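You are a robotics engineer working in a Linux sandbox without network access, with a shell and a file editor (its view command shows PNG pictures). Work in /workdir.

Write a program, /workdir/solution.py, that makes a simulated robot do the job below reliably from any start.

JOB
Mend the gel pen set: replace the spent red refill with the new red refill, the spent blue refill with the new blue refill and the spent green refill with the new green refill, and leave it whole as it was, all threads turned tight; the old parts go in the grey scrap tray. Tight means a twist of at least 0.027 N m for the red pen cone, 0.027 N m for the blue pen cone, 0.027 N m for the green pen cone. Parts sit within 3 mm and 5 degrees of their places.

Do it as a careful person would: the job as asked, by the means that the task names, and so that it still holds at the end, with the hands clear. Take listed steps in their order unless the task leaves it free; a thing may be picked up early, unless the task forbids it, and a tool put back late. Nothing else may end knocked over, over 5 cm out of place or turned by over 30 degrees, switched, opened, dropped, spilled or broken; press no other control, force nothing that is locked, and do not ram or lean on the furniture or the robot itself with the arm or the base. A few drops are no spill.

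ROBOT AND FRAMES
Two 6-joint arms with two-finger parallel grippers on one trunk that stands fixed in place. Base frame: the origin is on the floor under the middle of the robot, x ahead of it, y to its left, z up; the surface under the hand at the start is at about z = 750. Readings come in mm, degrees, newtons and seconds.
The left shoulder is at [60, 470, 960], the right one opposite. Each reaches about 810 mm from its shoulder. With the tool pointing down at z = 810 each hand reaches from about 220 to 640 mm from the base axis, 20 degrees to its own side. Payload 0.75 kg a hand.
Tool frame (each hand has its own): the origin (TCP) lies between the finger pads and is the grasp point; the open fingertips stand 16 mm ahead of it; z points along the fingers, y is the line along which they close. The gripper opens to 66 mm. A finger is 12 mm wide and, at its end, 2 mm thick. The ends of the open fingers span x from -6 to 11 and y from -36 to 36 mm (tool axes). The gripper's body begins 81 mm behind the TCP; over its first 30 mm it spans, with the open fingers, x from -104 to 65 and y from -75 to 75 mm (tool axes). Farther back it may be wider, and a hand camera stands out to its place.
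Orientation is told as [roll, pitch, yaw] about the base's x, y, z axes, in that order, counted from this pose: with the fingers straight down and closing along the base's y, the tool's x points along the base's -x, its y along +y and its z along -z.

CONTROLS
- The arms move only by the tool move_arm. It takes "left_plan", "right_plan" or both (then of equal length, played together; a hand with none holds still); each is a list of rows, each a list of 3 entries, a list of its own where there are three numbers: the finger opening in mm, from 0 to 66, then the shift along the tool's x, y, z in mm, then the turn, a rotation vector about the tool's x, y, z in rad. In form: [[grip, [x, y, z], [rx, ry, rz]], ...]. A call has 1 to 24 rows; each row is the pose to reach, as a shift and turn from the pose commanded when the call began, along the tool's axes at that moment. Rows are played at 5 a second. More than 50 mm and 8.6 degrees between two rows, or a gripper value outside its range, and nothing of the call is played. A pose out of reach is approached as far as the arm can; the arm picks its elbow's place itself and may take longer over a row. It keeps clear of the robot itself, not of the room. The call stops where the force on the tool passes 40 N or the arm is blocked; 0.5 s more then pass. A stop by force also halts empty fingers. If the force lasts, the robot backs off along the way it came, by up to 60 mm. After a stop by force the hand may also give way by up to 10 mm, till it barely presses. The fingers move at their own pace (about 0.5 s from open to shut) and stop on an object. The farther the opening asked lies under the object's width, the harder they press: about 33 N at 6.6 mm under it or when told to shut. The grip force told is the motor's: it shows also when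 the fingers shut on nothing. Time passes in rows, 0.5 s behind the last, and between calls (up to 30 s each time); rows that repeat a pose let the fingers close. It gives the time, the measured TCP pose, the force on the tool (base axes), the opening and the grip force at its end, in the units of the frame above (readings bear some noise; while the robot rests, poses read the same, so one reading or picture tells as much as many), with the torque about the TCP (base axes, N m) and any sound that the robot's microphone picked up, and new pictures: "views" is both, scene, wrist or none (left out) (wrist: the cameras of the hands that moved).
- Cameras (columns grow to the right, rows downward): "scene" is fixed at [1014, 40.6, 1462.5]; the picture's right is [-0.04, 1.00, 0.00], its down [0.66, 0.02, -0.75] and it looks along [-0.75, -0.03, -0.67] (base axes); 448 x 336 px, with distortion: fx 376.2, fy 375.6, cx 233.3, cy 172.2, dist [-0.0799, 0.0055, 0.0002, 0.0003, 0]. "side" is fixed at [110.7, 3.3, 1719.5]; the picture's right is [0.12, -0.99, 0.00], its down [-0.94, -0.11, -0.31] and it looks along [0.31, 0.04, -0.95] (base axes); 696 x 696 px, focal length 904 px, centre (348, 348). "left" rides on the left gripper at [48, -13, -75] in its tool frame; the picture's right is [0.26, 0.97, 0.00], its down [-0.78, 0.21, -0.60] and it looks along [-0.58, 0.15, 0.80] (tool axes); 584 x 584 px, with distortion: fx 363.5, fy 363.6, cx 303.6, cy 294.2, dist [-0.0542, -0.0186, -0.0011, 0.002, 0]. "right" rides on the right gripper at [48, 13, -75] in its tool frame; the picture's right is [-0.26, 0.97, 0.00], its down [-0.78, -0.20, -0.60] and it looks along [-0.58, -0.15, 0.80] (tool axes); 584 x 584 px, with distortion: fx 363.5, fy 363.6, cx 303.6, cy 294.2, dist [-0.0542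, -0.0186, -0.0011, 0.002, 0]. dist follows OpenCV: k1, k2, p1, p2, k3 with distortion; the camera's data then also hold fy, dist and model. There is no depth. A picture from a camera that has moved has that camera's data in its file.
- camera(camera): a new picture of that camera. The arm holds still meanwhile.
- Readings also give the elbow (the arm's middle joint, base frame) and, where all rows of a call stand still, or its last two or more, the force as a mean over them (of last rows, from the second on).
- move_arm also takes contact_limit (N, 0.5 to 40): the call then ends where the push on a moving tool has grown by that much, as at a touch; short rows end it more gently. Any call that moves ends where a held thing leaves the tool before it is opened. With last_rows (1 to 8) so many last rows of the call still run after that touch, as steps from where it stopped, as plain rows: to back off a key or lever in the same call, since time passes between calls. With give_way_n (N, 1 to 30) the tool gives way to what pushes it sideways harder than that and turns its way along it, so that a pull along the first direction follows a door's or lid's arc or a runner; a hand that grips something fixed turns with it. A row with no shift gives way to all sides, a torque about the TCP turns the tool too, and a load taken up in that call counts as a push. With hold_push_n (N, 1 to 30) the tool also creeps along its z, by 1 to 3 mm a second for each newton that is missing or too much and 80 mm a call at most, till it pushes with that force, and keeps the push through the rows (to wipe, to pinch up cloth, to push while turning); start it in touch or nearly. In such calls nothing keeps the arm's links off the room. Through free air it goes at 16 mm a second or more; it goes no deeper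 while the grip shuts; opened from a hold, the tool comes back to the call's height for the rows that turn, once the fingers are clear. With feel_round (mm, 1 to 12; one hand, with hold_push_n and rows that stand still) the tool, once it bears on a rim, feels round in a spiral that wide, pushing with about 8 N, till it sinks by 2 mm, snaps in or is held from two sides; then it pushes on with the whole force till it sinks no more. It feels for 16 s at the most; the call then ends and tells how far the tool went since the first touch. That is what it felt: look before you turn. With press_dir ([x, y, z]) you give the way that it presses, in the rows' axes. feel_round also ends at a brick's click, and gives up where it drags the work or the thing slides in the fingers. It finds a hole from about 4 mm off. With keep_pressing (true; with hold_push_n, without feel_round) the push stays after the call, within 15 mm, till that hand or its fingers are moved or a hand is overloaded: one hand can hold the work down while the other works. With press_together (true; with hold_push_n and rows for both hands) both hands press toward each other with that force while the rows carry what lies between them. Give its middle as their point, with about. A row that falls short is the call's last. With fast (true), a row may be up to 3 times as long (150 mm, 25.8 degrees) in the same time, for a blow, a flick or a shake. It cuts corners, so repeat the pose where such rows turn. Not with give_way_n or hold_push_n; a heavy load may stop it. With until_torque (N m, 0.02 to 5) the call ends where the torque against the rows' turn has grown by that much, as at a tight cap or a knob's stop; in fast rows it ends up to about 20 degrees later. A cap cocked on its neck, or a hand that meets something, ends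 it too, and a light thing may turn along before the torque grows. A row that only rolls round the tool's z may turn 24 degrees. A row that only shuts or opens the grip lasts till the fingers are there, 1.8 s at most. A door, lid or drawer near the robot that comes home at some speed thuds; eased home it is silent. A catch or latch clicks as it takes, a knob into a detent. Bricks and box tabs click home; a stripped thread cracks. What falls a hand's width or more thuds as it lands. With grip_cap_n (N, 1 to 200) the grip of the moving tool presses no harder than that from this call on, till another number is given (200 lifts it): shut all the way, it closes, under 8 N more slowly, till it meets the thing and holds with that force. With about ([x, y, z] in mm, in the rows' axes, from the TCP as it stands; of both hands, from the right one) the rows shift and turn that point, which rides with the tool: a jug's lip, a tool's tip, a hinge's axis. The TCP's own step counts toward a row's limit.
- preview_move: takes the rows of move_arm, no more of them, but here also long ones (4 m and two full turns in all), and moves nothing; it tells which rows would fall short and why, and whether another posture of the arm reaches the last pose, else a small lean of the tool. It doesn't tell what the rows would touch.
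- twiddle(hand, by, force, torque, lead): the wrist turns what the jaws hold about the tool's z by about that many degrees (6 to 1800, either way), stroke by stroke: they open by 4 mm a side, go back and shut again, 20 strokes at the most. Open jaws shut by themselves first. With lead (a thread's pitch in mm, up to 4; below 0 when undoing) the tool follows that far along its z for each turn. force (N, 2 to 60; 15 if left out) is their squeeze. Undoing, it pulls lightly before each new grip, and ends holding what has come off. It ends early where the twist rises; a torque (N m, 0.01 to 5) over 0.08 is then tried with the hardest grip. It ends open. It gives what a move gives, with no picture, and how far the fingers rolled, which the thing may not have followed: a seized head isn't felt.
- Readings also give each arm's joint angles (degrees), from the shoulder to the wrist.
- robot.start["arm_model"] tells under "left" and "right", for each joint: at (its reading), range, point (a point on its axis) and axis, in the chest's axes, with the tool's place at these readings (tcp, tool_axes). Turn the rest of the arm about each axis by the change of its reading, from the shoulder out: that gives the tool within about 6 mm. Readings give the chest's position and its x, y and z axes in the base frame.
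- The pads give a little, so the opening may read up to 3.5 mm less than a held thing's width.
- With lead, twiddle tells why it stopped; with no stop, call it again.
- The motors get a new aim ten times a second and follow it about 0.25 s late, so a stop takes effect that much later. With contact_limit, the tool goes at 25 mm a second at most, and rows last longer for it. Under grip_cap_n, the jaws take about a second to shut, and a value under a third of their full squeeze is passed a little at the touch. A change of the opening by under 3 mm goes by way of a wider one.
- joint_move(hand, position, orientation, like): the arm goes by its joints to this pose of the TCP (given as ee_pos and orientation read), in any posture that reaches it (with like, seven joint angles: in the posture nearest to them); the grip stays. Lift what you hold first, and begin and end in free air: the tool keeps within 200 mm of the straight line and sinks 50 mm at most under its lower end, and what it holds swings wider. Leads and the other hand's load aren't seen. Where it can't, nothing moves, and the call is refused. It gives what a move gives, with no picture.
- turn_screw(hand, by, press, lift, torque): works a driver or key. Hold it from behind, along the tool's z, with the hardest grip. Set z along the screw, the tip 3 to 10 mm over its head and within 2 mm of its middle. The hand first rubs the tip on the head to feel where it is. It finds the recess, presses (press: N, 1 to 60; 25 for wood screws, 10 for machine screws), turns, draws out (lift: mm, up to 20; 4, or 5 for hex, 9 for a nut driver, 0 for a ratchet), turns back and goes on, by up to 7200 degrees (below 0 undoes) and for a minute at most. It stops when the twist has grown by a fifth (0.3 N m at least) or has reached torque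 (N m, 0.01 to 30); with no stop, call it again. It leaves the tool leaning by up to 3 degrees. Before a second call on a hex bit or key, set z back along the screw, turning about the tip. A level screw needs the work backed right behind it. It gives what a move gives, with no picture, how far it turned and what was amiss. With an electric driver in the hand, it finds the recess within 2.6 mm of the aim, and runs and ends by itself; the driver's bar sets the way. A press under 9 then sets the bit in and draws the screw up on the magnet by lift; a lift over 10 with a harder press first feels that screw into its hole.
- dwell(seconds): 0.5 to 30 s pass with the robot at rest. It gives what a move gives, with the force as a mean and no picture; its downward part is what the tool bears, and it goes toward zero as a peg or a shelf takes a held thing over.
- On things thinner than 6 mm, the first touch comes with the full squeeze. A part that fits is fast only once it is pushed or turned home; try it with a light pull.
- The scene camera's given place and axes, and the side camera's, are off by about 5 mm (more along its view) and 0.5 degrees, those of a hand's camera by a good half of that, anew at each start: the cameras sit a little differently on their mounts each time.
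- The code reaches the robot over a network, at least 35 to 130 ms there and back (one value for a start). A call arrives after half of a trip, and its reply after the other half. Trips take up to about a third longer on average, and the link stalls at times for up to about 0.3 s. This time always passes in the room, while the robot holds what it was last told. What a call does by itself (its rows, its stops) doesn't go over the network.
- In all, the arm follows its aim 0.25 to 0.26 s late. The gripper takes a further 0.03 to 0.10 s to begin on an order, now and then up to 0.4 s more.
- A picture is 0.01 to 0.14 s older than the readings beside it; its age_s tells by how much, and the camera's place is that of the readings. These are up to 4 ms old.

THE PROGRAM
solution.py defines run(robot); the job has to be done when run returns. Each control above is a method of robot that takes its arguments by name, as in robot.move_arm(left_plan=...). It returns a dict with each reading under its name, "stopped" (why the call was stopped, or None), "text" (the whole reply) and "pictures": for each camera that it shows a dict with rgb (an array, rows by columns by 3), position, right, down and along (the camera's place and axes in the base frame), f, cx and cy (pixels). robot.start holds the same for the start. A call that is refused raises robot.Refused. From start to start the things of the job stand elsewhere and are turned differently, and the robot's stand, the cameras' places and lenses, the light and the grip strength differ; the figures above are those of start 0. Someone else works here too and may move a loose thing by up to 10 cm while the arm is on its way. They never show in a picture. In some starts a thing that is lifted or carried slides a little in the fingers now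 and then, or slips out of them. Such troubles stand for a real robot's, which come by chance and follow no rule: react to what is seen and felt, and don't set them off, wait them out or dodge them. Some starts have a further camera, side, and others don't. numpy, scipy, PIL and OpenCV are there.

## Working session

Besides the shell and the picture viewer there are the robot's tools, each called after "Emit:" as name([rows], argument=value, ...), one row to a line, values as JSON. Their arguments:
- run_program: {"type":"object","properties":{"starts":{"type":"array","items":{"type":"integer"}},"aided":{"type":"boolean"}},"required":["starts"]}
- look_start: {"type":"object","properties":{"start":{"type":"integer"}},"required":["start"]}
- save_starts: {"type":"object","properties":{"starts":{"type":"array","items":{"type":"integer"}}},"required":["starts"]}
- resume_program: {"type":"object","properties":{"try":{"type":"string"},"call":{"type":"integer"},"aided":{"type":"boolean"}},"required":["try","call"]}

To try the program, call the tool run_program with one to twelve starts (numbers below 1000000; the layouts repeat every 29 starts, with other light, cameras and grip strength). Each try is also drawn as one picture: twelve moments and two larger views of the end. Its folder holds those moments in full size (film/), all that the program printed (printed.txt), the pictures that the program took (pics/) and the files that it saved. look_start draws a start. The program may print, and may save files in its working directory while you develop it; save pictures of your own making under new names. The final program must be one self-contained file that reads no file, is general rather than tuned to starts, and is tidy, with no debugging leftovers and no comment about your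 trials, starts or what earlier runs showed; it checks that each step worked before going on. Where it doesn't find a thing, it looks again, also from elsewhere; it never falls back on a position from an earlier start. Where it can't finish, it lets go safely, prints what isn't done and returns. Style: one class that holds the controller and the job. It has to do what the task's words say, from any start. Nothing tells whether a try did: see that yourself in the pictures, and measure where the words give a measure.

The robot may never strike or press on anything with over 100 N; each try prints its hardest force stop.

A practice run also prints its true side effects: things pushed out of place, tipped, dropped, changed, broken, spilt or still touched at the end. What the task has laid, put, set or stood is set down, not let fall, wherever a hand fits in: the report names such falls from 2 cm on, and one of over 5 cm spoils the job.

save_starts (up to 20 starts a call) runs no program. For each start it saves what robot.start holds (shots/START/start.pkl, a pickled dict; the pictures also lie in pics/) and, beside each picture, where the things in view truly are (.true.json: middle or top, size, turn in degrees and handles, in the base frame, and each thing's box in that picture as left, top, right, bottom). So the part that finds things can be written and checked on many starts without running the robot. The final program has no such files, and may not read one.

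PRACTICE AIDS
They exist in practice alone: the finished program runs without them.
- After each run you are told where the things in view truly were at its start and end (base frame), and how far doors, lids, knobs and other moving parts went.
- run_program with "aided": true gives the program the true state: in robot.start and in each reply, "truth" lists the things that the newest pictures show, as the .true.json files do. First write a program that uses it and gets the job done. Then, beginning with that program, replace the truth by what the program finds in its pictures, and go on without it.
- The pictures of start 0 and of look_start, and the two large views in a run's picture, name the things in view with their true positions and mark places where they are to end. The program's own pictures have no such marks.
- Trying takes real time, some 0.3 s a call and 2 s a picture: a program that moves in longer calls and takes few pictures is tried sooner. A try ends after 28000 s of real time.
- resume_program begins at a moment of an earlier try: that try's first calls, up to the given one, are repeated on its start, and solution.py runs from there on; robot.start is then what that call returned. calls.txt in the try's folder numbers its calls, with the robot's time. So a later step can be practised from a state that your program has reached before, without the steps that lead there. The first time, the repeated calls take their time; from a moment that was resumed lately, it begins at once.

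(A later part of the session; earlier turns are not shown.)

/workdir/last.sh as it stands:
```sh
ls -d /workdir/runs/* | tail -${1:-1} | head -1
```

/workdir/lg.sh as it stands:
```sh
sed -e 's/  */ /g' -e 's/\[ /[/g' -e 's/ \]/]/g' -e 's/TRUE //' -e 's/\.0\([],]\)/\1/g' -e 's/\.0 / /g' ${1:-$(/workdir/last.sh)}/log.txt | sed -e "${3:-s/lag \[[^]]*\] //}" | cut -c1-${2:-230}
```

Emit:
run_program(starts=[1,2,3,4,5,6,8,9,10,15,20,23], aided=true)

```text
start 1: the program ran to its end; ended at 1008 s after 981 calls; force stops 0; side effects: none; picture: runs/031_start1/film.png
truly, at the start (base frame, mm): red pen barrel middle [460.0, 0.0, 827.0], turned -90.0 degrees; new red refill middle [400.0, 100.0, 823.0], turned -90.0 degrees; blue pen barrel middle [460.0, -70.0, 827.0], turned -90.0 degrees; new blue refill middle [400.0, 200.0, 823.0], turned -90.0 degrees; green pen barrel middle [460.0, -140.0, 827.0], turned -90.0 degrees; new green refill middle [400.0, 150.0, 823.0], turned -90.0 degrees; red pen cone middle [460.0, 0.0, 890.0], turned -90.0 degrees; red pen cap middle [460.0, -1.0, 897.0], turned -90.0 degrees; blue pen cone middle [460.0, -70.0, 890.0], turned -90.0 degrees; blue pen cap middle [460.0, -72.0, 897.0], turned -90.0 degrees; green pen cone middle [460.0, -140.0, 890.0], turned -90.0 degrees; green pen cap middle [460.0, -141.0, 897.0], turned -90.0 degrees; spent red refill middle [460.0, 0.0, 839.0], turned -90.0 degrees; spent green refill middle [460.0, -140.0, 839.0], turned -90.0 degrees; grey scrap tray top [390.0, -305.0, 763.0], turned -90.0 degrees; gel pen work board middle [400.0, -70.0, 774.0], turned -90.0 degrees
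truly, at the end (base frame, mm): red pen barrel middle [461.0, 0.0, 827.0], turned -82.0 degrees; new red refill middle [461.0, 0.0, 839.0], turned -112.0 degrees; blue pen barrel middle [460.0, -70.0, 827.0], turned -89.0 degrees; new blue refill middle [461.0, -69.0, 839.0], turned -128.0 degrees; green pen barrel middle [461.0, -140.0, 827.0], turned -94.0 degrees; new green refill middle [461.0, -140.0, 839.0], turned -119.0 degrees; red pen cone middle [461.0, 0.0, 890.0], turned 86.0 degrees; red pen cap middle [461.0, -1.0, 897.0], turned -90.0 degrees; blue pen cone middle [461.0, -70.0, 890.0], turned 83.0 degrees; blue pen cap middle [461.0, -71.0, 897.0], turned -90.0 degrees; green pen cone middle [461.0, -140.0, 890.0], turned 90.0 degrees; green pen cap middle [461.0, -141.0, 897.0], turned -89.0 degrees; spent red refill middle [391.0, -283.0, 766.0], turned -91.0 degrees; spent blue refill middle [401.0, -298.0, 766.0], turned -88.0 degrees; spent green refill middle [397.0, -312.0, 766.0], turned -91.0 degrees; grey scrap tray top [390.0, -305.0, 763.0], turned -90.0 degrees
truly, parts that move: pen drawer slides from 0 (shut) to 300 (open) mm: 0 at the start, 0 to 0 on the way, 0 at the end
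twist [0.03 0.39] [[-0.02, 0.04, 0.01, 0.03, 0.02, 0.03, -0.0, -0.03, -0.02, 0.03, 0.06, -0.04, 0.02, 0.02, -0.02, 0.01, 0.03, 0.03, 0.05, 0.04], [0.37, 0.28, 0.48, 0.3, 0.27, 0.41, 0.36, 0.38, 0.45, 0.49, 0.39, 0.27, 0.24, 0.2, 0.31, 0.82, 0.27, 0.83, 0.94, 0.53]]
twist [0.09 0.42] [[0.03, 0.05, -0.03, 0.01, 0.05, 0.01, -0.03, -0.01, -0.01, -0.0, 0.0, 0.05, 0.03, -0.02, -0.02, 0.05, -0.01, 0.1, 0.07, 0.02, 0.05, 0.04, 0.03, 0.11, 0.11, 0.08], [0.29, 0.22, 0.23, 0.41, 0.67, 0.22, 0.26, 0.31, 0.4, 0.05, 0.07, 0.53, 0.37, 0.46, 0.65, 0.27, 0.58, 0.67, 0.44, 0.11, 0.45, 0.07, 0.33, 0.65, 0.81, 0.72]]
twist [0.05 0.32] [[0.0, 0.0, -0.0, 0.01, 0.02, 0.01, 0.02, -0.03, 0.03, -0.01, -0.01, -0.01, 0.0, -0.01, -0.01, 0.02, 0.09, 0.07], [0.38, 0.58, 0.52, 0.61, 0.39, 0.03, 0.31, 0.19, 0.55, 0.43, 0.24, 0.36, 0.36, -0.19, 0.57, 0.52, 0.84, 0.8]]

start 2: the program ran to its end; ended at 382 s after 371 calls; force stops 0; side effects: gel red is still touched; picture: runs/031_start2/film.png
truly, at the start (base frame, mm): red pen barrel middle [460.0, 150.0, 827.0], turned -90.0 degrees; new red refill middle [400.0, 250.0, 823.0], turned -90.0 degrees; blue pen barrel middle [460.0, 80.0, 827.0], turned -90.0 degrees; new blue refill middle [400.0, 350.0, 823.0], turned -90.0 degrees; green pen barrel middle [460.0, 10.0, 827.0], turned -90.0 degrees; new green refill middle [400.0, 300.0, 823.0], turned -90.0 degrees; red pen cone middle [460.0, 150.0, 890.0], turned -90.0 degrees; red pen cap middle [460.0, 149.0, 897.0], turned -90.0 degrees; blue pen cone middle [460.0, 80.0, 890.0], turned -90.0 degrees; blue pen cap middle [460.0, 79.0, 897.0], turned -90.0 degrees; green pen cone middle [460.0, 10.0, 890.0], turned -90.0 degrees; green pen cap middle [460.0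, 9.0, 897.0], turned -90.0 degrees; spent red refill middle [460.0, 150.0, 839.0], turned -90.0 degrees; spent blue refill middle [460.0, 80.0, 839.0], turned -90.0 degrees; spent green refill middle [460.0, 10.0, 839.0], turned -90.0 degrees; grey scrap tray top [390.0, -155.0, 763.0], turned -90.0 degrees
truly, at the end (base frame, mm): red pen barrel middle [461.0, 157.0, 864.0], turned -77.0 degrees; new red refill middle [462.0, 157.0, 876.0], turned -132.0 degrees; blue pen barrel middle [460.0, 80.0, 827.0], turned -90.0 degrees; new blue refill middle [400.0, 350.0, 823.0], turned -90.0 degrees; green pen barrel middle [460.0, 10.0, 827.0], turned -90.0 degrees; new green refill middle [400.0, 300.0, 823.0], turned -90.0 degrees; red pen cone middle [463.0, 159.0, 927.0], turned 91.0 degrees; red pen cap middle [463.0, 158.0, 934.0], turned -90.0 degrees; blue pen cone middle [460.0, 80.0, 890.0], turned -90.0 degrees; blue pen cap middle [460.0, 79.0, 897.0], turned -90.0 degrees; green pen cone middle [460.0, 10.0, 890.0], turned -90.0 degrees; green pen cap middle [460.0, 9.0, 897.0], turned -90.0 degrees; spent red refill middle [385.0, -139.0, 766.0], turned -93.0 degrees; spent blue refill middle [460.0, 80.0, 839.0], turned -90.0 degrees; grey scrap tray top [390.0, -155.0, 763.0], turned -90.0 degrees; pen stand middle [460.0, 80.0, 781.0], turned -90.0 degrees
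twist [0.01 0.31] [[0.02, 0.0, 0.02, 0.06, 0.05, 0.01, -0.02, -0.04, 0.02, -0.01, -0.03, -0.02, -0.0, 0.02, -0.01, 0.02, 0.02, 0.07, 0.1, 0.07, 0.05, -0.0, 0.05, -0.0], [0.59, 0.46, 0.46, 0.65, 0.49, 0.49, 0.09, 0.48, 0.42, 0.31, 0.46, 0.4, 0.34, 0.41, 0.5, 0.53, 0.34, 0.66, 0.86, 0.6, 0.59, 0.61, 0.83, 0.82]]

start 3: the program ran to its end; ended at 1051 s after 980 calls; force stops 0; side effects: none; picture: runs/031_start3/film.png
truly, at the start (base frame, mm): red pen barrel middle [460.0, 100.0, 827.0], turned -90.0 degrees; new red refill middle [400.0, 200.0, 823.0], turned -90.0 degrees; blue pen barrel middle [460.0, 30.0, 827.0], turned -90.0 degrees; new blue refill middle [400.0, 300.0, 823.0], turned -90.0 degrees; green pen barrel middle [460.0, -40.0, 827.0], turned -90.0 degrees; new green refill middle [400.0, 250.0, 823.0], turned -90.0 degrees; red pen cone middle [460.0, 100.0, 890.0], turned -90.0 degrees; red pen cap middle [460.0, 99.0, 897.0], turned -90.0 degrees; blue pen cone middle [460.0, 30.0, 890.0], turned -90.0 degrees; blue pen cap middle [460.0, 28.0, 897.0], turned -90.0 degrees; green pen cone middle [460.0, -40.0, 890.0], turned -90.0 degrees; green pen cap middle [460.0, -41.0, 897.0], turned -90.0 degrees; spent red refill middle [460.0, 100.0, 839.0], turned -90.0 degrees; spent green refill middle [460.0, -40.0, 839.0], turned -90.0 degrees; grey scrap tray top [390.0, -205.0, 763.0], turned -90.0 degrees; pen stand middle [460.0, 30.0, 781.0], turned -90.0 degrees
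truly, at the end (base frame, mm): red pen barrel middle [461.0, 100.0, 827.0], turned -79.0 degrees; new red refill middle [461.0, 100.0, 839.0], turned -113.0 degrees; blue pen barrel middle [461.0, 30.0, 827.0], turned -70.0 degrees; new blue refill middle [461.0, 30.0, 839.0], turned -129.0 degrees; green pen barrel middle [461.0, -40.0, 827.0], turned -76.0 degrees; new green refill middle [460.0, -39.0, 839.0], turned -126.0 degrees; red pen cone middle [461.0, 100.0, 890.0], turned 94.0 degrees; red pen cap middle [461.0, 99.0, 897.0], turned -91.0 degrees; blue pen cone middle [461.0, 30.0, 890.0], turned 101.0 degrees; blue pen cap middle [461.0, 29.0, 897.0], turned -77.0 degrees; green pen cone middle [461.0, -40.0, 890.0], turned 95.0 degrees; green pen cap middle [461.0, -41.0, 897.0], turned -79.0 degrees; spent red refill middle [389.0, -189.0, 766.0], turned -93.0 degrees; spent blue refill middle [398.0, -203.0, 766.0], turned -90.0 degrees; spent green refill middle [394.0, -220.0, 766.0], turned -90.0 degrees; grey scrap tray top [390.0, -205.0, 763.0], turned -90.0 degrees
twist [0.07 0.38] [[0.01, -0.0, -0.02, 0.01, 0.03, -0.01, -0.0, 0.03, 0.02, 0.01, 0.01, 0.01, 0.03, -0.03, 0.03, 0.04, 0.07, 0.12], [0.61, 0.7, 0.58, 0.35, 0.63, 0.68, 0.68, 0.73, 0.88, 0.39, 0.55, 0.78, 0.24, 0.66, 0.38, 0.83, 0.83, 1.35]]
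twist [0.07 0.58] [[-0.01, 0.0, 0.02, -0.0, -0.01, 0.02, -0.01, -0.02, 0.02, -0.01, 0.03, 0.02, 0.07, 0.04, -0.02, 0.05, 0.08, 0.09], [0.54, 0.41, 0.25, 0.05, 0.31, 0.28, 0.32, 0.42, 0.63, 0.61, 0.57, 0.47, 0.61, 0.5, 0.35, 0.82, 0.95, 1.12]]
twist [0.06 0.41] [[-0.0, -0.0, 0.01, 0.06, -0.04, -0.0, 0.01, 0.02, 0.03, 0.06, 0.03, 0.02, -0.03, -0.03, 0.02, 0.07, 0.09, 0.05], [0.27, 0.25, 0.28, 0.26, 0.5, 0.14, 0.36, 0.16, 0.59, 0.15, 0.37, 0.64, 0.43, 0.33, 0.31, 0.54, 0.67, 0.9]]

start 4: the program ran to its end; ended at 338 s after 318 calls; force stops 0; side effects: gel red is still touched; picture: runs/031_start4/film.png
truly, at the start (base frame, mm): red pen barrel middle [460.0, 150.0, 827.0], turned -90.0 degrees; new red refill middle [400.0, 250.0, 823.0], turned -90.0 degrees; blue pen barrel middle [460.0, 80.0, 827.0], turned -90.0 degrees; new blue refill middle [400.0, 350.0, 823.0], turned -90.0 degrees; green pen barrel middle [460.0, 10.0, 827.0], turned -90.0 degrees; new green refill middle [400.0, 300.0, 823.0], turned -90.0 degrees; red pen cone middle [460.0, 150.0, 890.0], turned -90.0 degrees; red pen cap middle [460.0, 149.0, 897.0], turned -90.0 degrees; blue pen cone middle [460.0, 80.0, 890.0], turned -90.0 degrees; blue pen cap middle [460.0, 78.0, 897.0], turned -90.0 degrees; green pen cone middle [460.0, 10.0, 890.0], turned -90.0 degrees; green pen cap middle [460.0, 9.0, 897.0], turned -90.0 degrees; spent red refill middle [460.0, 150.0, 839.0], turned -90.0 degrees; spent blue refill middle [460.0, 80.0, 839.0], turned -90.0 degrees; spent green refill middle [460.0, 10.0, 839.0], turned -90.0 degrees; grey scrap tray top [390.0, -155.0, 763.0], turned -90.0 degrees
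truly, at the end (base frame, mm): red pen barrel middle [461.0, 155.0, 864.0], turned -110.0 degrees; new red refill middle [462.0, 156.0, 876.0], turned -149.0 degrees; blue pen barrel middle [460.0, 80.0, 827.0], turned -90.0 degrees; new blue refill middle [400.0, 350.0, 823.0], turned -90.0 degrees; green pen barrel middle [460.0, 10.0, 827.0], turned -90.0 degrees; new green refill middle [400.0, 300.0, 823.0], turned -90.0 degrees; red pen cone middle [464.0, 159.0, 927.0], turned 65.0 degrees; red pen cap middle [464.0, 158.0, 934.0], turned -93.0 degrees; blue pen cone middle [460.0, 80.0, 890.0], turned -90.0 degrees; blue pen cap middle [460.0, 79.0, 897.0], turned -90.0 degrees; green pen cone middle [460.0, 10.0, 890.0], turned -90.0 degrees; green pen cap middle [460.0, 9.0, 897.0], turned -90.0 degrees; grey scrap tray top [390.0, -155.0, 763.0], turned -90.0 degrees; pen stand middle [460.0, 80.0, 781.0], turned -90.0 degrees; gel pen work board middle [400.0, 80.0, 774.0], turned -90.0 degrees; wooden bead middle [500.0, 451.0, 771.0], turned -65.0 degrees
twist [0.07 0.3 ] [[0.03, -0.01, 0.01, 0.0, 0.02, -0.03, 0.02, 0.03, 0.02, 0.04, 0.05, 0.04, 0.03, -0.01, 0.01, 0.05, 0.08, 0.09, 0.09, 0.07, 0.08], [0.51, 0.59, 0.76, 0.43, 0.43, 0.16, 0.35, 0.52, 0.6, 0.51, 0.41, 0.32, 0.54, 0.03, 0.68, 0.46, 0.82, 0.52, 0.78, 0.63, 0.95]]

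start 5: the program ran to its end; ended at 1066 s after 996 calls; force stops 0; side effects: none; picture: runs/031_start5/film.png
truly, at the start (base frame, mm): red pen barrel middle [460.0, 100.0, 827.0], turned -90.0 degrees; new red refill middle [400.0, 200.0, 823.0], turned -90.0 degrees; blue pen barrel middle [460.0, 30.0, 827.0], turned -90.0 degrees; new blue refill middle [400.0, 300.0, 823.0], turned -90.0 degrees; green pen barrel middle [460.0, -40.0, 827.0], turned -90.0 degrees; new green refill middle [400.0, 250.0, 823.0], turned -90.0 degrees; red pen cone middle [460.0, 100.0, 890.0], turned -90.0 degrees; red pen cap middle [460.0, 99.0, 897.0], turned -90.0 degrees; blue pen cone middle [460.0, 30.0, 890.0], turned -90.0 degrees; blue pen cap middle [460.0, 28.0, 897.0], turned -90.0 degrees; green pen cone middle [460.0, -40.0, 890.0], turned -90.0 degrees; green pen cap middle [460.0, -41.0, 897.0], turned -90.0 degrees; spent red refill middle [460.0, 100.0, 839.0], turned -90.0 degrees; spent blue refill middle [460.0, 30.0, 839.0], turned -90.0 degrees; spent green refill middle [460.0, -40.0, 839.0], turned -90.0 degrees; grey scrap tray top [390.0, -205.0, 763.0], turned -90.0 degrees
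truly, at the end (base frame, mm): red pen barrel middle [461.0, 100.0, 827.0], turned -78.0 degrees; new red refill middle [461.0, 100.0, 839.0], turned -120.0 degrees; blue pen barrel middle [461.0, 30.0, 827.0], turned -81.0 degrees; new blue refill middle [461.0, 30.0, 839.0], turned -144.0 degrees; green pen barrel middle [461.0, -40.0, 827.0], turned -85.0 degrees; new green refill middle [461.0, -40.0, 839.0], turned -145.0 degrees; red pen cone middle [461.0, 100.0, 890.0], turned 90.0 degrees; red pen cap middle [461.0, 99.0, 897.0], turned -91.0 degrees; blue pen cone middle [461.0, 30.0, 890.0], turned 91.0 degrees; blue pen cap middle [461.0, 29.0, 897.0], turned -93.0 degrees; green pen cone middle [461.0, -40.0, 890.0], turned 89.0 degrees; green pen cap middle [461.0, -41.0, 897.0], turned -76.0 degrees; spent red refill middle [384.0, -186.0, 766.0], turned -94.0 degrees; spent blue refill middle [395.0, -194.0, 766.0], turned -91.0 degrees; spent green refill middle [386.0, -211.0, 766.0], turned -91.0 degrees; grey scrap tray top [390.0, -205.0, 763.0], turned -90.0 degrees
twist [0.04 0.34] [[0.04, 0.02, 0.02, -0.01, 0.04, 0.02, -0.0, 0.01, 0.06, -0.0, 0.01, 0.03, 0.03, -0.04, 0.01, 0.05, 0.03, 0.03, 0.07, 0.0, -0.0, 0.03, 0.09, 0.02, 0.07], [0.43, 0.22, 0.28, 0.71, 0.44, 0.55, 0.26, 0.52, 0.5, 0.48, 0.53, 0.48, 0.27, 0.3, 0.25, 0.95, 0.37, 0.61, 0.54, 0.62, 0.59, 0.53, 0.67, 0.86, 0.8]]
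twist [0.06 0.43] [[-0.01, 0.01, -0.02, -0.01, -0.02, -0.04, 0.01, 0.03, 0.02, 0.02, -0.0, 0.02, -0.01, -0.02, -0.0, 0.05, 0.1, 0.07, 0.03, 0.06, 0.04, 0.02, 0.07, 0.05, 0.05, 0.07], [0.33, 0.13, 0.28, 0.64, 0.38, 0.42, 0.43, 0.21, 0.22, 0.35, 0.09, 0.32, 0.26, 0.35, 0.18, 0.53, 0.51, 0.45, 0.64, 0.68, 0.58, 0.05, 0.19, 0.73, 0.86, 0.71]]
twist [0.06 0.49] [[-0.06, 0.02, 0.07, -0.0, 0.04, -0.03, -0.03, 0.03, -0.01, -0.04, -0.06, 0.06, -0.0, -0.0, -0.02, 0.01, 0.05, 0.11], [0.13, 0.52, 0.38, 0.5, 0.71, 0.57, 0.36, 0.53, 0.4, 0.54, 0.24, 0.44, 0.43, 0.67, 0.64, 0.65, 1.1, 1.12]]

start 6: the program ran to its end; ended at 691 s after 680 calls; force stops 0; side effects: gel blue is still touched; picture: runs/031_start6/film.png
truly, at the start (base frame, mm): red pen barrel middle [460.0, 100.0, 827.0], turned -90.0 degrees; new red refill middle [400.0, 200.0, 823.0], turned -90.0 degrees; blue pen barrel middle [460.0, 30.0, 827.0], turned -90.0 degrees; new blue refill middle [400.0, 300.0, 823.0], turned -90.0 degrees; green pen barrel middle [460.0, -40.0, 827.0], turned -90.0 degrees; new green refill middle [400.0, 250.0, 823.0], turned -90.0 degrees; red pen cone middle [460.0, 100.0, 890.0], turned -90.0 degrees; red pen cap middle [460.0, 99.0, 897.0], turned -90.0 degrees; blue pen cone middle [460.0, 30.0, 890.0], turned -90.0 degrees; blue pen cap middle [460.0, 29.0, 897.0], turned -90.0 degrees; green pen cone middle [460.0, -40.0, 890.0], turned -90.0 degrees; green pen cap middle [460.0, -41.0, 897.0], turned -90.0 degrees; spent red refill middle [460.0, 100.0, 839.0], turned -90.0 degrees; spent blue refill middle [460.0, 30.0, 839.0], turned -90.0 degrees; spent green refill middle [460.0, -40.0, 839.0], turned -90.0 degrees; grey scrap tray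 top [390.0, -205.0, 763.0], turned -90.0 degrees
truly, at the end (base frame, mm): red pen barrel middle [461.0, 100.0, 827.0], turned -77.0 degrees; new red refill middle [460.0, 100.0, 839.0], turned -110.0 degrees; blue pen barrel middle [329.0, 77.0, 819.0], turned -75.0 degrees; new blue refill middle [325.0, 75.0, 830.0], turned -150.0 degrees; green pen barrel middle [460.0, -40.0, 827.0], turned -90.0 degrees; new green refill middle [400.0, 250.0, 823.0], turned -90.0 degrees; red pen cone middle [461.0, 100.0, 890.0], turned 26.0 degrees; red pen cap middle [461.0, 99.0, 897.0], turned -92.0 degrees; blue pen cone middle [308.0, 61.0, 876.0], turned 70.0 degrees; blue pen cap middle [283.0, 223.0, 777.0], turned -73.0 degrees; green pen cone middle [460.0, -40.0, 890.0], turned -90.0 degrees; green pen cap middle [460.0, -41.0, 897.0], turned -90.0 degrees; spent red refill middle [394.0, -191.0, 766.0], turned -93.0 degrees; spent blue refill middle [401.0, -200.0, 766.0], turned -90.0 degrees; spent green refill middle [460.0, -40.0, 839.0], turned -90.0 degrees; grey scrap tray top [390.0, -205.0, 763.0], turned -90.0 degrees
twist [0.05 0.36] [[0.02, -0.03, -0.0, 0.01, 0.0, 0.04, 0.04, -0.01, -0.02, 0.02, -0.02, -0.0, 0.02, 0.02, -0.03, 0.01, 0.01, 0.15], [0.43, 0.58, 0.47, 0.57, 0.24, 0.15, 0.28, 0.37, 0.19, 0.34, 0.3, 0.41, 0.37, 0.45, 0.54, 0.66, 0.39, 1.11]]

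start 8: the program ran to its end; ended at 68 s after 66 calls; force stops 0; side effects: gel red is still touched; picture: runs/031_start8/film.png
truly, at the start (base frame, mm): red pen barrel middle [460.0, 100.0, 827.0], turned -90.0 degrees; new red refill middle [400.0, 200.0, 823.0], turned -90.0 degrees; blue pen barrel middle [460.0, 30.0, 827.0], turned -90.0 degrees; new blue refill middle [400.0, 300.0, 823.0], turned -90.0 degrees; green pen barrel middle [460.0, -40.0, 827.0], turned -90.0 degrees; new green refill middle [400.0, 250.0, 823.0], turned -90.0 degrees; red pen cone middle [460.0, 100.0, 890.0], turned -90.0 degrees; red pen cap middle [460.0, 99.0, 897.0], turned -90.0 degrees; blue pen cone middle [460.0, 30.0, 890.0], turned -90.0 degrees; blue pen cap middle [460.0, 29.0, 897.0], turned -90.0 degrees; green pen cone middle [460.0, -40.0, 890.0], turned -90.0 degrees; green pen cap middle [460.0, -41.0, 897.0], turned -90.0 degrees; spent red refill middle [460.0, 100.0, 839.0], turned -90.0 degrees; spent blue refill middle [460.0, 30.0, 839.0], turned -90.0 degrees; spent green refill middle [460.0, -40.0, 839.0], turned -90.0 degrees; grey scrap tray top [390.0, -205.0, 763.0], turned -90.0 degrees
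truly, at the end (base frame, mm): red pen barrel middle [323.0, 73.0, 819.0], turned -59.0 degrees; new red refill middle [400.0, 200.0, 823.0], turned -90.0 degrees; blue pen barrel middle [460.0, 30.0, 827.0], turned -90.0 degrees; new blue refill middle [400.0, 300.0, 823.0], turned -90.0 degrees; green pen barrel middle [460.0, -40.0, 827.0], turned -90.0 degrees; new green refill middle [400.0, 250.0, 823.0], turned -90.0 degrees; red pen cone middle [327.0, 82.0, 881.0], turned -59.0 degrees; red pen cap middle [283.0, 228.0, 777.0], turned -77.0 degrees; blue pen cone middle [460.0, 30.0, 890.0], turned -90.0 degrees; blue pen cap middle [460.0, 29.0, 897.0], turned -90.0 degrees; green pen cone middle [460.0, -40.0, 890.0], turned -90.0 degrees; green pen cap middle [460.0, -41.0, 897.0], turned -90.0 degrees; spent red refill middle [324.0, 75.0, 831.0], turned -60.0 degrees; spent blue refill middle [460.0, 30.0, 839.0], turned -90.0 degrees; spent green refill middle [460.0, -40.0, 839.0], turned -90.0 degrees; grey scrap tray top [390.0, -205.0, 763.0], turned -90.0 degrees

start 9: the program ran to its end; ended at 133 s after 125 calls; force stops 0; side effects: none; picture: runs/031_start9/film.png
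truly, at the start (base frame, mm): red pen barrel middle [460.0, 0.0, 827.0], turned -90.0 degrees; new red refill middle [400.0, 100.0, 823.0], turned -90.0 degrees; blue pen barrel middle [460.0, -70.0, 827.0], turned -90.0 degrees; new blue refill middle [400.0, 200.0, 823.0], turned -90.0 degrees; green pen barrel middle [460.0, -140.0, 827.0], turned -90.0 degrees; new green refill middle [400.0, 150.0, 823.0], turned -90.0 degrees; red pen cap middle [460.0, -1.0, 897.0], turned -90.0 degrees; blue pen cap middle [460.0, -72.0, 897.0], turned -90.0 degrees; green pen cone middle [460.0, -140.0, 890.0], turned -90.0 degrees; green pen cap middle [460.0, -141.0, 897.0], turned -90.0 degrees; spent red refill middle [460.0, 0.0, 839.0], turned -90.0 degrees; spent green refill middle [460.0, -140.0, 839.0], turned -90.0 degrees; grey scrap tray top [390.0, -305.0, 763.0], turned -90.0 degrees; grey scrap tray middle [390.0, -305.0, 770.0], turned -90.0 degrees; pen stand middle [460.0, -70.0, 781.0], turned -90.0 degrees; gel pen work board middle [400.0, -70.0, 774.0], turned -90.0 degrees
truly, at the end (base frame, mm): red pen barrel middle [460.0, 0.0, 827.0], turned -86.0 degrees; new red refill middle [400.0, 100.0, 823.0], turned -90.0 degrees; blue pen barrel middle [460.0, -70.0, 827.0], turned -90.0 degrees; new blue refill middle [400.0, 200.0, 823.0], turned -90.0 degrees; green pen barrel middle [460.0, -140.0, 827.0], turned -90.0 degrees; new green refill middle [400.0, 150.0, 823.0], turned -90.0 degrees; red pen cap middle [283.0, 222.0, 777.0], turned -71.0 degrees; blue pen cone middle [460.0, -70.0, 890.0], turned -90.0 degrees; blue pen cap middle [460.0, -71.0, 897.0], turned -90.0 degrees; green pen cap middle [460.0, -142.0, 897.0], turned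 -90.0 degrees; spent red refill middle [460.0, 0.0, 839.0], turned -86.0 degrees; spent blue refill middle [460.0, -70.0, 839.0], turned -90.0 degrees; spent green refill middle [460.0, -140.0, 839.0], turned -90.0 degrees; grey scrap tray top [390.0, -305.0, 763.0], turned -90.0 degrees; pen stand middle [460.0, -70.0, 781.0], turned -90.0 degrees; gel pen work board middle [400.0, -70.0, 774.0], turned -90.0 degrees
truly, parts that move: case lid turns from 0 (shut) to 170 (open) degrees: -0 at the start, -0 to -0 on the way, -0 at the end

start 10: the program ran to its end; ended at 1171 s after 1137 calls; force stops 0; side effects: none; picture: runs/031_start10/film.png
truly, at the start (base frame, mm): red pen barrel middle [460.0, 100.0, 827.0], turned -90.0 degrees; new red refill middle [400.0, 200.0, 823.0], turned -90.0 degrees; blue pen barrel middle [460.0, 30.0, 827.0], turned -90.0 degrees; new blue refill middle [400.0, 300.0, 823.0], turned -90.0 degrees; green pen barrel middle [460.0, -40.0, 827.0], turned -90.0 degrees; new green refill middle [400.0, 250.0, 823.0], turned -90.0 degrees; red pen cone middle [460.0, 100.0, 890.0], turned -90.0 degrees; red pen cap middle [460.0, 99.0, 897.0], turned -90.0 degrees; blue pen cone middle [460.0, 30.0, 890.0], turned -90.0 degrees; blue pen cap middle [460.0, 28.0, 897.0], turned -90.0 degrees; green pen cone middle [460.0, -40.0, 890.0], turned -90.0 degrees; green pen cap middle [460.0, -41.0, 897.0], turned -90.0 degrees; spent red refill middle [460.0, 100.0, 839.0], turned -90.0 degrees; spent blue refill middle [460.0, 30.0, 839.0], turned -90.0 degrees; spent green refill middle [460.0, -40.0, 839.0], turned -90.0 degrees; grey scrap tray top [390.0, -205.0, 763.0], turned -90.0 degrees
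truly, at the end (base frame, mm): red pen barrel middle [461.0, 100.0, 827.0], turned -78.0 degrees; new red refill middle [461.0, 100.0, 839.0], turned -109.0 degrees; blue pen barrel middle [460.0, 30.0, 827.0], turned -80.0 degrees; new blue refill middle [460.0, 30.0, 839.0], turned -152.0 degrees; green pen barrel middle [461.0, -40.0, 827.0], turned -86.0 degrees; new green refill middle [461.0, -40.0, 839.0], turned -150.0 degrees; red pen cone middle [461.0, 100.0, 890.0], turned 89.0 degrees; red pen cap middle [461.0, 99.0, 897.0], turned -90.0 degrees; blue pen cone middle [460.0, 30.0, 890.0], turned 87.0 degrees; blue pen cap middle [460.0, 29.0, 897.0], turned -91.0 degrees; green pen cone middle [461.0, -40.0, 890.0], turned 86.0 degrees; green pen cap middle [461.0, -41.0, 897.0], turned -88.0 degrees; spent red refill middle [390.0, -191.0, 766.0], turned -87.0 degrees; spent blue refill middle [400.0, -202.0, 766.0], turned -92.0 degrees; spent green refill middle [396.0, -214.0, 766.0], turned -93.0 degrees; grey scrap tray top [390.0, -205.0, 763.0], turned -90.0 degrees
twist [0.03 0.31] [[0.03, -0.01, 0.01, 0.04, 0.02, -0.02, -0.04, 0.03, 0.05, 0.02, 0.04, 0.02, 0.02, 0.05, 0.01, 0.03, 0.1, 0.06, 0.02, 0.07, 0.01, 0.01, 0.02, 0.04, 0.08], [0.57, 0.7, 0.64, 0.92, 0.81, 0.52, 0.22, 0.4, 0.28, 0.34, 0.5, 0.74, 0.51, 0.59, 0.58, 0.79, 0.6, 0.66, 0.8, 0.93, 0.6, 0.35, 0.59, 0.98, 0.99]]
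twist [0.04 0.34] [[0.04, 0.03, 0.0, 0.01, 0.03, 0.05, 0.06, 0.02, 0.04, 0.01, 0.05, -0.04, 0.01, -0.04, -0.0, 0.05, 0.05, 0.1, 0.06], [0.38, 0.05, 0.48, 0.61, 0.68, 0.29, 0.69, 0.63, 0.26, 0.5, 0.56, 0.08, 0.02, 0.22, 0.07, 0.49, 0.78, 0.92, 0.68]]
twist [0.07 0.35] [[0.04, 0.03, 0.03, 0.04, 0.05, 0.04, -0.01, 0.0, 0.01, 0.01, 0.07, 0.01, 0.01, -0.01, 0.03, 0.08, 0.1, 0.1], [0.38, 0.28, 0.32, 0.37, 0.38, 0.49, 0.52, 0.27, 0.11, 0.35, 0.36, 0.24, 0.08, 0.43, -0.02, 0.54, 0.94, 0.61]]

start 15: the program ran to its end; ended at 26 s after 21 calls; force stops 0; side effects: gel red is still touched; picture: runs/031_start15/film.png
truly, at the start (base frame, mm): red pen barrel middle [460.0, 0.0, 827.0], turned -90.0 degrees; new red refill middle [400.0, 100.0, 823.0], turned -90.0 degrees; blue pen barrel middle [460.0, -70.0, 827.0], turned -90.0 degrees; new blue refill middle [400.0, 200.0, 823.0], turned -90.0 degrees; green pen barrel middle [460.0, -140.0, 827.0], turned -90.0 degrees; new green refill middle [400.0, 150.0, 823.0], turned -90.0 degrees; red pen cone middle [460.0, 0.0, 890.0], turned -90.0 degrees; red pen cap middle [460.0, -1.0, 897.0], turned -90.0 degrees; blue pen cone middle [460.0, -70.0, 890.0], turned -90.0 degrees; blue pen cap middle [460.0, -71.0, 897.0], turned -90.0 degrees; green pen cone middle [460.0, -140.0, 890.0], turned -90.0 degrees; green pen cap middle [460.0, -141.0, 897.0], turned -90.0 degrees; spent blue refill middle [460.0, -70.0, 839.0], turned -90.0 degrees; spent green refill middle [460.0, -140.0, 839.0], turned -90.0 degrees; grey scrap tray top [348.0, -63.0, 763.0], turned 173.0 degrees; grey scrap tray middle [348.0, -63.0, 770.0], turned 173.0 degrees
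truly, at the end (base frame, mm): red pen barrel middle [325.0, 66.0, 833.0], turned -71.0 degrees; new red refill middle [400.0, 100.0, 823.0], turned -90.0 degrees; blue pen barrel middle [460.0, -70.0, 827.0], turned -90.0 degrees; new blue refill middle [400.0, 200.0, 823.0], turned -90.0 degrees; green pen barrel middle [460.0, -140.0, 827.0], turned -90.0 degrees; new green refill middle [400.0, 150.0, 823.0], turned -90.0 degrees; red pen cone middle [325.0, 66.0, 895.0], turned -71.0 degrees; red pen cap middle [326.0, 65.0, 902.0], turned -71.0 degrees; blue pen cone middle [460.0, -70.0, 890.0], turned -90.0 degrees; blue pen cap middle [460.0, -71.0, 897.0], turned -90.0 degrees; green pen cone middle [460.0, -140.0, 890.0], turned -90.0 degrees; green pen cap middle [460.0, -141.0, 897.0], turned -90.0 degrees; spent red refill middle [325.0, 66.0, 844.0], turned -71.0 degrees; spent blue refill middle [460.0, -70.0, 839.0], turned -90.0 degrees; spent green refill middle [460.0, -140.0, 839.0], turned -90.0 degrees; grey scrap tray top [348.0, -63.0, 763.0], turned 174.0 degrees

start 20: the program ran to its end; ended at 1051 s after 1034 calls; force stops 0; side effects: none; picture: runs/031_start20/film.png
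truly, at the start (base frame, mm): red pen barrel middle [460.0, 100.0, 827.0], turned -90.0 degrees; new red refill middle [400.0, 200.0, 823.0], turned -90.0 degrees; blue pen barrel middle [460.0, 30.0, 827.0], turned -90.0 degrees; new blue refill middle [400.0, 300.0, 823.0], turned -90.0 degrees; green pen barrel middle [460.0, -40.0, 827.0], turned -90.0 degrees; new green refill middle [400.0, 250.0, 823.0], turned -90.0 degrees; red pen cone middle [460.0, 100.0, 890.0], turned -90.0 degrees; red pen cap middle [460.0, 99.0, 897.0], turned -90.0 degrees; blue pen cone middle [460.0, 30.0, 890.0], turned -90.0 degrees; blue pen cap middle [460.0, 28.0, 897.0], turned -90.0 degrees; green pen cone middle [460.0, -40.0, 890.0], turned -90.0 degrees; green pen cap middle [460.0, -41.0, 897.0], turned -90.0 degrees; spent red refill middle [460.0, 100.0, 839.0], turned -90.0 degrees; spent blue refill middle [460.0, 30.0, 839.0], turned -90.0 degrees; spent green refill middle [460.0, -40.0, 839.0], turned -90.0 degrees; grey scrap tray top [390.0, -205.0, 763.0], turned -90.0 degrees
truly, at the end (base frame, mm): red pen barrel middle [461.0, 100.0, 827.0], turned -78.0 degrees; new red refill middle [460.0, 100.0, 839.0], turned -120.0 degrees; blue pen barrel middle [461.0, 30.0, 827.0], turned -81.0 degrees; new blue refill middle [461.0, 30.0, 839.0], turned -142.0 degrees; green pen barrel middle [461.0, -40.0, 827.0], turned -85.0 degrees; new green refill middle [461.0, -40.0, 839.0], turned -143.0 degrees; red pen cone middle [461.0, 100.0, 890.0], turned 88.0 degrees; red pen cap middle [460.0, 99.0, 897.0], turned -112.0 degrees; blue pen cone middle [461.0, 30.0, 890.0], turned 83.0 degrees; blue pen cap middle [461.0, 29.0, 897.0], turned -90.0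 degrees; green pen cone middle [461.0, -40.0, 890.0], turned 91.0 degrees; green pen cap middle [461.0, -41.0, 897.0], turned -90.0 degrees; spent red refill middle [388.0, -180.0, 766.0], turned -87.0 degrees; spent blue refill middle [396.0, -197.0, 766.0], turned -91.0 degrees; spent green refill middle [396.0, -207.0, 766.0], turned -91.0 degrees; grey scrap tray top [390.0, -205.0, 763.0], turned -90.0 degrees
twist [0.07 0.33] [[-0.05, 0.01, -0.02, 0.02, -0.0, -0.02, -0.05, -0.01, -0.02, 0.06, 0.01, 0.05, 0.04, 0.0, -0.02, -0.02, 0.1, 0.07, 0.09, 0.04, -0.02, 0.05, 0.03, 0.0, 0.08, 0.08], [0.21, 0.38, 0.74, 0.46, 0.35, 0.48, 0.3, 0.39, 0.11, 0.7, 0.17, 0.19, 0.19, 0.27, 0.0, 0.57, 0.32, 0.8, 0.63, 0.44, 0.47, 0.43, 0.4, 0.56, 0.9, 0.76]]
twist [0.07 0.33] [[-0.03, 0.01, -0.03, 0.0, 0.01, 0.0, 0.0, -0.04, -0.03, 0.07, -0.0, 0.04, -0.01, 0.04, 0.02, 0.06, 0.04, 0.09, 0.07, 0.04], [0.23, 0.61, 0.35, 0.3, 0.54, 0.38, -0.08, 0.35, 0.29, 0.4, 0.33, 0.31, 0.58, 0.09, 0.54, 0.45, 0.42, 0.95, 0.49, 0.56]]
twist [0.06 0.43] [[-0.03, 0.02, 0.01, 0.06, 0.03, -0.04, -0.03, 0.04, 0.01, 0.04, -0.01, 0.04, -0.01, 0.02, 0.02, 0.02, 0.11, 0.07, 0.06, 0.04, 0.04, 0.05, 0.01, 0.09, 0.06, 0.07], [0.34, 0.01, 0.4, 0.33, 0.49, -0.01, 0.08, 0.13, 0.19, 0.24, 0.01, 0.27, 0.18, -0.01, 0.12, 0.22, 0.73, 0.48, 0.35, 0.44, 0.39, 0.04, 0.19, 0.66, 0.68, 0.6]]

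start 23: the program ran to its end; ended at 393 s after 402 calls; force stops 0; side effects: gel red is still touched; picture: runs/031_start23/film.png
truly, at the start (base frame, mm): red pen barrel middle [460.0, 100.0, 827.0], turned -90.0 degrees; new red refill middle [400.0, 200.0, 823.0], turned -90.0 degrees; blue pen barrel middle [460.0, 30.0, 827.0], turned -90.0 degrees; new blue refill middle [400.0, 300.0, 823.0], turned -90.0 degrees; green pen barrel middle [460.0, -40.0, 827.0], turned -90.0 degrees; new green refill middle [400.0, 250.0, 823.0], turned -90.0 degrees; red pen cone middle [460.0, 100.0, 890.0], turned -90.0 degrees; red pen cap middle [460.0, 99.0, 897.0], turned -90.0 degrees; blue pen cap middle [460.0, 28.0, 897.0], turned -90.0 degrees; green pen cone middle [460.0, -40.0, 890.0], turned -90.0 degrees; green pen cap middle [460.0, -41.0, 897.0], turned -90.0 degrees; spent green refill middle [460.0, -40.0, 839.0], turned -90.0 degrees; grey scrap tray top [390.0, -205.0, 763.0], turned -90.0 degrees; grey scrap tray middle [390.0, -205.0, 770.0], turned -90.0 degrees; gel pen work board middle [400.0, 30.0, 774.0], turned -90.0 degrees; pen stand middle [460.0, 30.0, 781.0], turned -90.0 degrees
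truly, at the end (base frame, mm): red pen barrel middle [323.0, 60.0, 826.0], turned -64.0 degrees; new red refill middle [324.0, 60.0, 838.0], turned -94.0 degrees; blue pen barrel middle [460.0, 30.0, 827.0], turned -90.0 degrees; new blue refill middle [400.0, 300.0, 823.0], turned -90.0 degrees; green pen barrel middle [460.0, -40.0, 827.0], turned -90.0 degrees; new green refill middle [400.0, 250.0, 823.0], turned -90.0 degrees; red pen cone middle [327.0, 58.0, 888.0], turned 99.0 degrees; red pen cap middle [288.0, 221.0, 777.0], turned -75.0 degrees; blue pen cone middle [460.0, 30.0, 890.0], turned -90.0 degrees; blue pen cap middle [460.0, 28.0, 897.0], turned -90.0 degrees; green pen cap middle [460.0, -42.0, 897.0], turned -90.0 degrees; spent red refill middle [384.0, -186.0, 766.0], turned -87.0 degrees; spent blue refill middle [460.0, 30.0, 839.0], turned -90.0 degrees; spent green refill middle [460.0, -40.0, 839.0], turned -90.0 degrees; grey scrap tray top [390.0, -205.0, 763.0], turned -90.0 degrees; gel pen work board middle [400.0, 30.0, 774.0], turned -90.0 degrees
twist [0.07 0.32] [[-0.03, -0.07, -0.02, -0.04, 0.02, -0.03, -0.03, -0.02, 0.03, 0.06, -0.01, 0.01, 0.04, -0.06, 0.07, 0.01, 0.07, 0.09, 0.05, 0.1, 0.03], [0.16, 0.35, 0.23, 0.54, 0.8, 0.64, -0.01, 0.2, 0.77, 0.58, 0.46, 0.24, 0.3, 0.08, 0.71, 0.46, 0.47, 0.76, 0.55, 0.84, 0.85]]
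```

```bash
cd /workdir; cat > why.sh <<'E'
for d in /workdir/runs/$1_*; do echo "$(basename $d): $(grep -h '^==' $d/log.txt | tail -1) | $(grep -h 'Trouble:\|Error\|Refused\|TROUBLE' $d/log.txt | tr '\n' ';' | cut -c1-600)"; done
E
chmod +x why.sh; ./why.sh 031; for s in 8 9; do echo "=== $s"; ./lg.sh runs/031_start$s 190 | sed -n '1,/Traceback/p' | tail -$([ $s = 8 ] && echo 34 || echo 12); done
```

```text
031_start1: == withdraw | 
031_start10: == withdraw | 
031_start15: == to_work red | core.Trouble: the red barrel is not where it was;
031_start2: == put_back red | core.Trouble: the red barrel sticks in its hole;
031_start20: == withdraw | 
031_start23: == cap_on red | core.Trouble: the red barrel does not reach the board;
031_start3: == withdraw | 
031_start4: == put_back red | core.Trouble: the red barrel sticks in its hole;
031_start5: == withdraw | 
031_start6: == screw_on blue | core.Trouble: the blue cone is not where it was;
031_start8: == uncone red | core.Trouble: the fingers missed the red cone;
031_start9: == draw_spent red | core.Trouble: the fingers missed the red spent;
=== 8
 fit014 L:rcap 12/18
 red cap [283, 226, 792] y -77 t 1 est mid [283.2 223.4 794.3] tilt [-0.1 0.1]
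 42 move l t 47.1 p [285.2 228.7 794.2] F [1.1 -2. 3.7] T [0.12, 0.13, -0.01] B 4.3 w 11.2 26.6 
 43 move l t 47.8 p [285.7 228.9 792.5] F [-6. 6.8 13.] T [0.31, 0.15, -0.05] B 7.3 w 11.2 26.3 
 44 fingersl t 49.2 p [284.6 229.5 792.8] F [1.4 -2.1 -1.6] T [0.16, 0.11, -0.03] B -0.9 w 22.5 0 
 45 move l t 50.1 p [286.4 228. 830.7] F [-0.5 -0.1 -5.5] T [-0.16, -0.05, 0.06] B -5.2 w 22.5 0 
 fit015 L:rcap 21/24
 red cap [283, 228, 777] y -77 t 0 est mid [283.3 225.2 777.5] tilt [0. 0.]
 47 move r t 51 p [324.1 62. 845.4] F [1.9 7.2 -7.1] T [0.02, 0.01, 0.04] B -5.5 w 10 26 
 48 move r t 51.7 p [324.6 62.5 847.2] F [-1.7 -4.7 4.7] T [-0.15, 0.24, -0.01] B 3.3 w 10 25.5 
 49 move r t 52.5 p [324.2 64. 845.5] F [-2.8 -5.6 4.1] T [0.07, -0.06, -0.12] B 2.9 w 10 25.5 
 50 move r t 53.2 p [323.7 64.5 845.4] F [1.2 1.9 4.2] T [0, 0.08, 0.01] B 4.6 w 10 25.6 
 51 move r t 54.2 p [323.7 64.5 845.2] F [-1.4 -3.6 5.8] T [0.06, -0.12, -0.03] B 5.1 w 10 26.2 
MARK 04_uncap call 51
== uncone red
 52 move l t 55.6 p [286.8 229.6 951.] F [-0.3 0.4 -4.8] T [-0.18, -0.09, 0] B -4.2 w 22.5 0.1 
 53 swing l t 57.5 p [328.8 70.8 944.] F [-7. 9.7 -2.3] T [-0.19, -0.04, -0.04] B -2.5 w 22.5 0 
 54 move l t 58.3 p [331.4 69.9 924.2] F [0.8 -1.5 3.5] T [0.16, 0.05, -0.01] B 3.3 w 22.5 0 
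 fit016 L:rcone 30/42 L:rbarr 19/39
 red barrel [332, 72, 819] y -76 t 0 est mid [330.6 71.5 819.5] tilt [-0.4 -0.2]
 red cone [332, 72, 882] y -76 t 0 est mid [330.2 71.3 881.7] tilt [-0.4 -0.2]
 56 roll l t 61.9 p [329.2 70.2 915.8] F [2.3 -4.3 -0.7] T [-0.1, -0.08, -0.01] B 0.1 w 22.5 0.1 
 fit017 L:rcone 27/42 L:rbarr 24/45
 red barrel [332, 72, 819] y -76 t 0 est mid [330.6 71.8 819.5] tilt [-0.6 -0.2]
 red cone [332, 72, 882] y -76 t 0 est mid [330. 71.6 881.7] tilt [-0.6 -0.2]
 58 move l t 63.1 p [328.9 72. 893.3] F [1.2 -0.8 3.5] T [0.19, 0.08, -0.03] B 3.3 w 22.5 0.1 
 fit018 L:rcone 31/42 L:rbarr 19/43 R:rcone 7/31 R:rbarr 12/22
 red barrel [332, 72, 819] y -76 t 0 est mid [330.7 71.7 819.4] tilt [-0.7 -0.2]
 red cone [332, 72, 882] y -76 t 0 est mid [329.9 71.5 881.7] tilt [-0.7 -0.2]
 61 move l t 64.1 p [329.1 72.3 893.] F [3.5 -5.3 1.9] T [0.14, 0.11, -0.01] B 2.5 w 22.5 0 
 62 steer l t 64.8 p [327.6 73.3 891.5] F [3.6 -4.5 1.6] T [0.02, -0.11, -0.05] B 2.6 w 22.5 0 
 miss [0.6 -0.8 0.4] tilt [-0.1 -0.3] steps 2
 63 roll l t 67.6 p [324. 67.6 894.] F [-2.2 2.4 0.2] T [-0.14, -0.14, -0.03] B 0.1 w 0.2 20.3 stopped in row 9 (left hand): the held thing left the tool; the comman 
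Traceback (most recent call last):
=== 9
== draw_spent red
115 move r t 127.3 p [453.5 -6. 899.1] F [3.5 6.6 -5.7] T [-0.07, 0.08, 0.15] B -5.1 w 19.6 0.1 
 fit030 L:rbarr 30/34 L:stan 50/56 L:bcap 24/24 L:gcap 24/24 L:left 49/68 R:rbarr 31/34 R:bbarr 6/6 R:rspen 4/9
 red barrel [461, 0, 827] y -87 t 0 est mid [462.3 0.1 827.4] tilt [0.2 -0.3]
 red spent [460, 0, 839] y -87 t 0 est mid [462.4 0.1 839.] tilt [0.2 -0.3]
118 move r t 128.3 p [452.1 -5.8 899.5] F [4.2 6.8 -6.6] T [0.02, -0.11, 0.02] B -5.7 w 19.6 0.1 
119 steer r t 129 p [452.6 -5.9 901.6] F [1.2 3.6 -6.2] T [0.01, 0.09, -0.03] B -5.9 w 19.6 0.1 
120 steer r t 130 p [452.1 -5.4 900.1] F [-2.6 -2.4 1.5] T [0.07, -0.2, -0.02] B 1.4 w 19.6 0 
 miss [0.2 0.2 0.4] tilt [51.2 24.6] steps 3
121 fingersr t 131.3 p [452. -5.2 899.6] F [0.1 0.9 -0.3] T [-0.07, 0.22, 0.01] B -0.5 w 6.4 28.8 
122 fingersr t 132.9 p [451.6 -4.4 899.4] F [0.6 1.8 -1.1] T [0.09, -0.09, -0.12] B -0.7 w 20.6 0 
Traceback (most recent call last):
```

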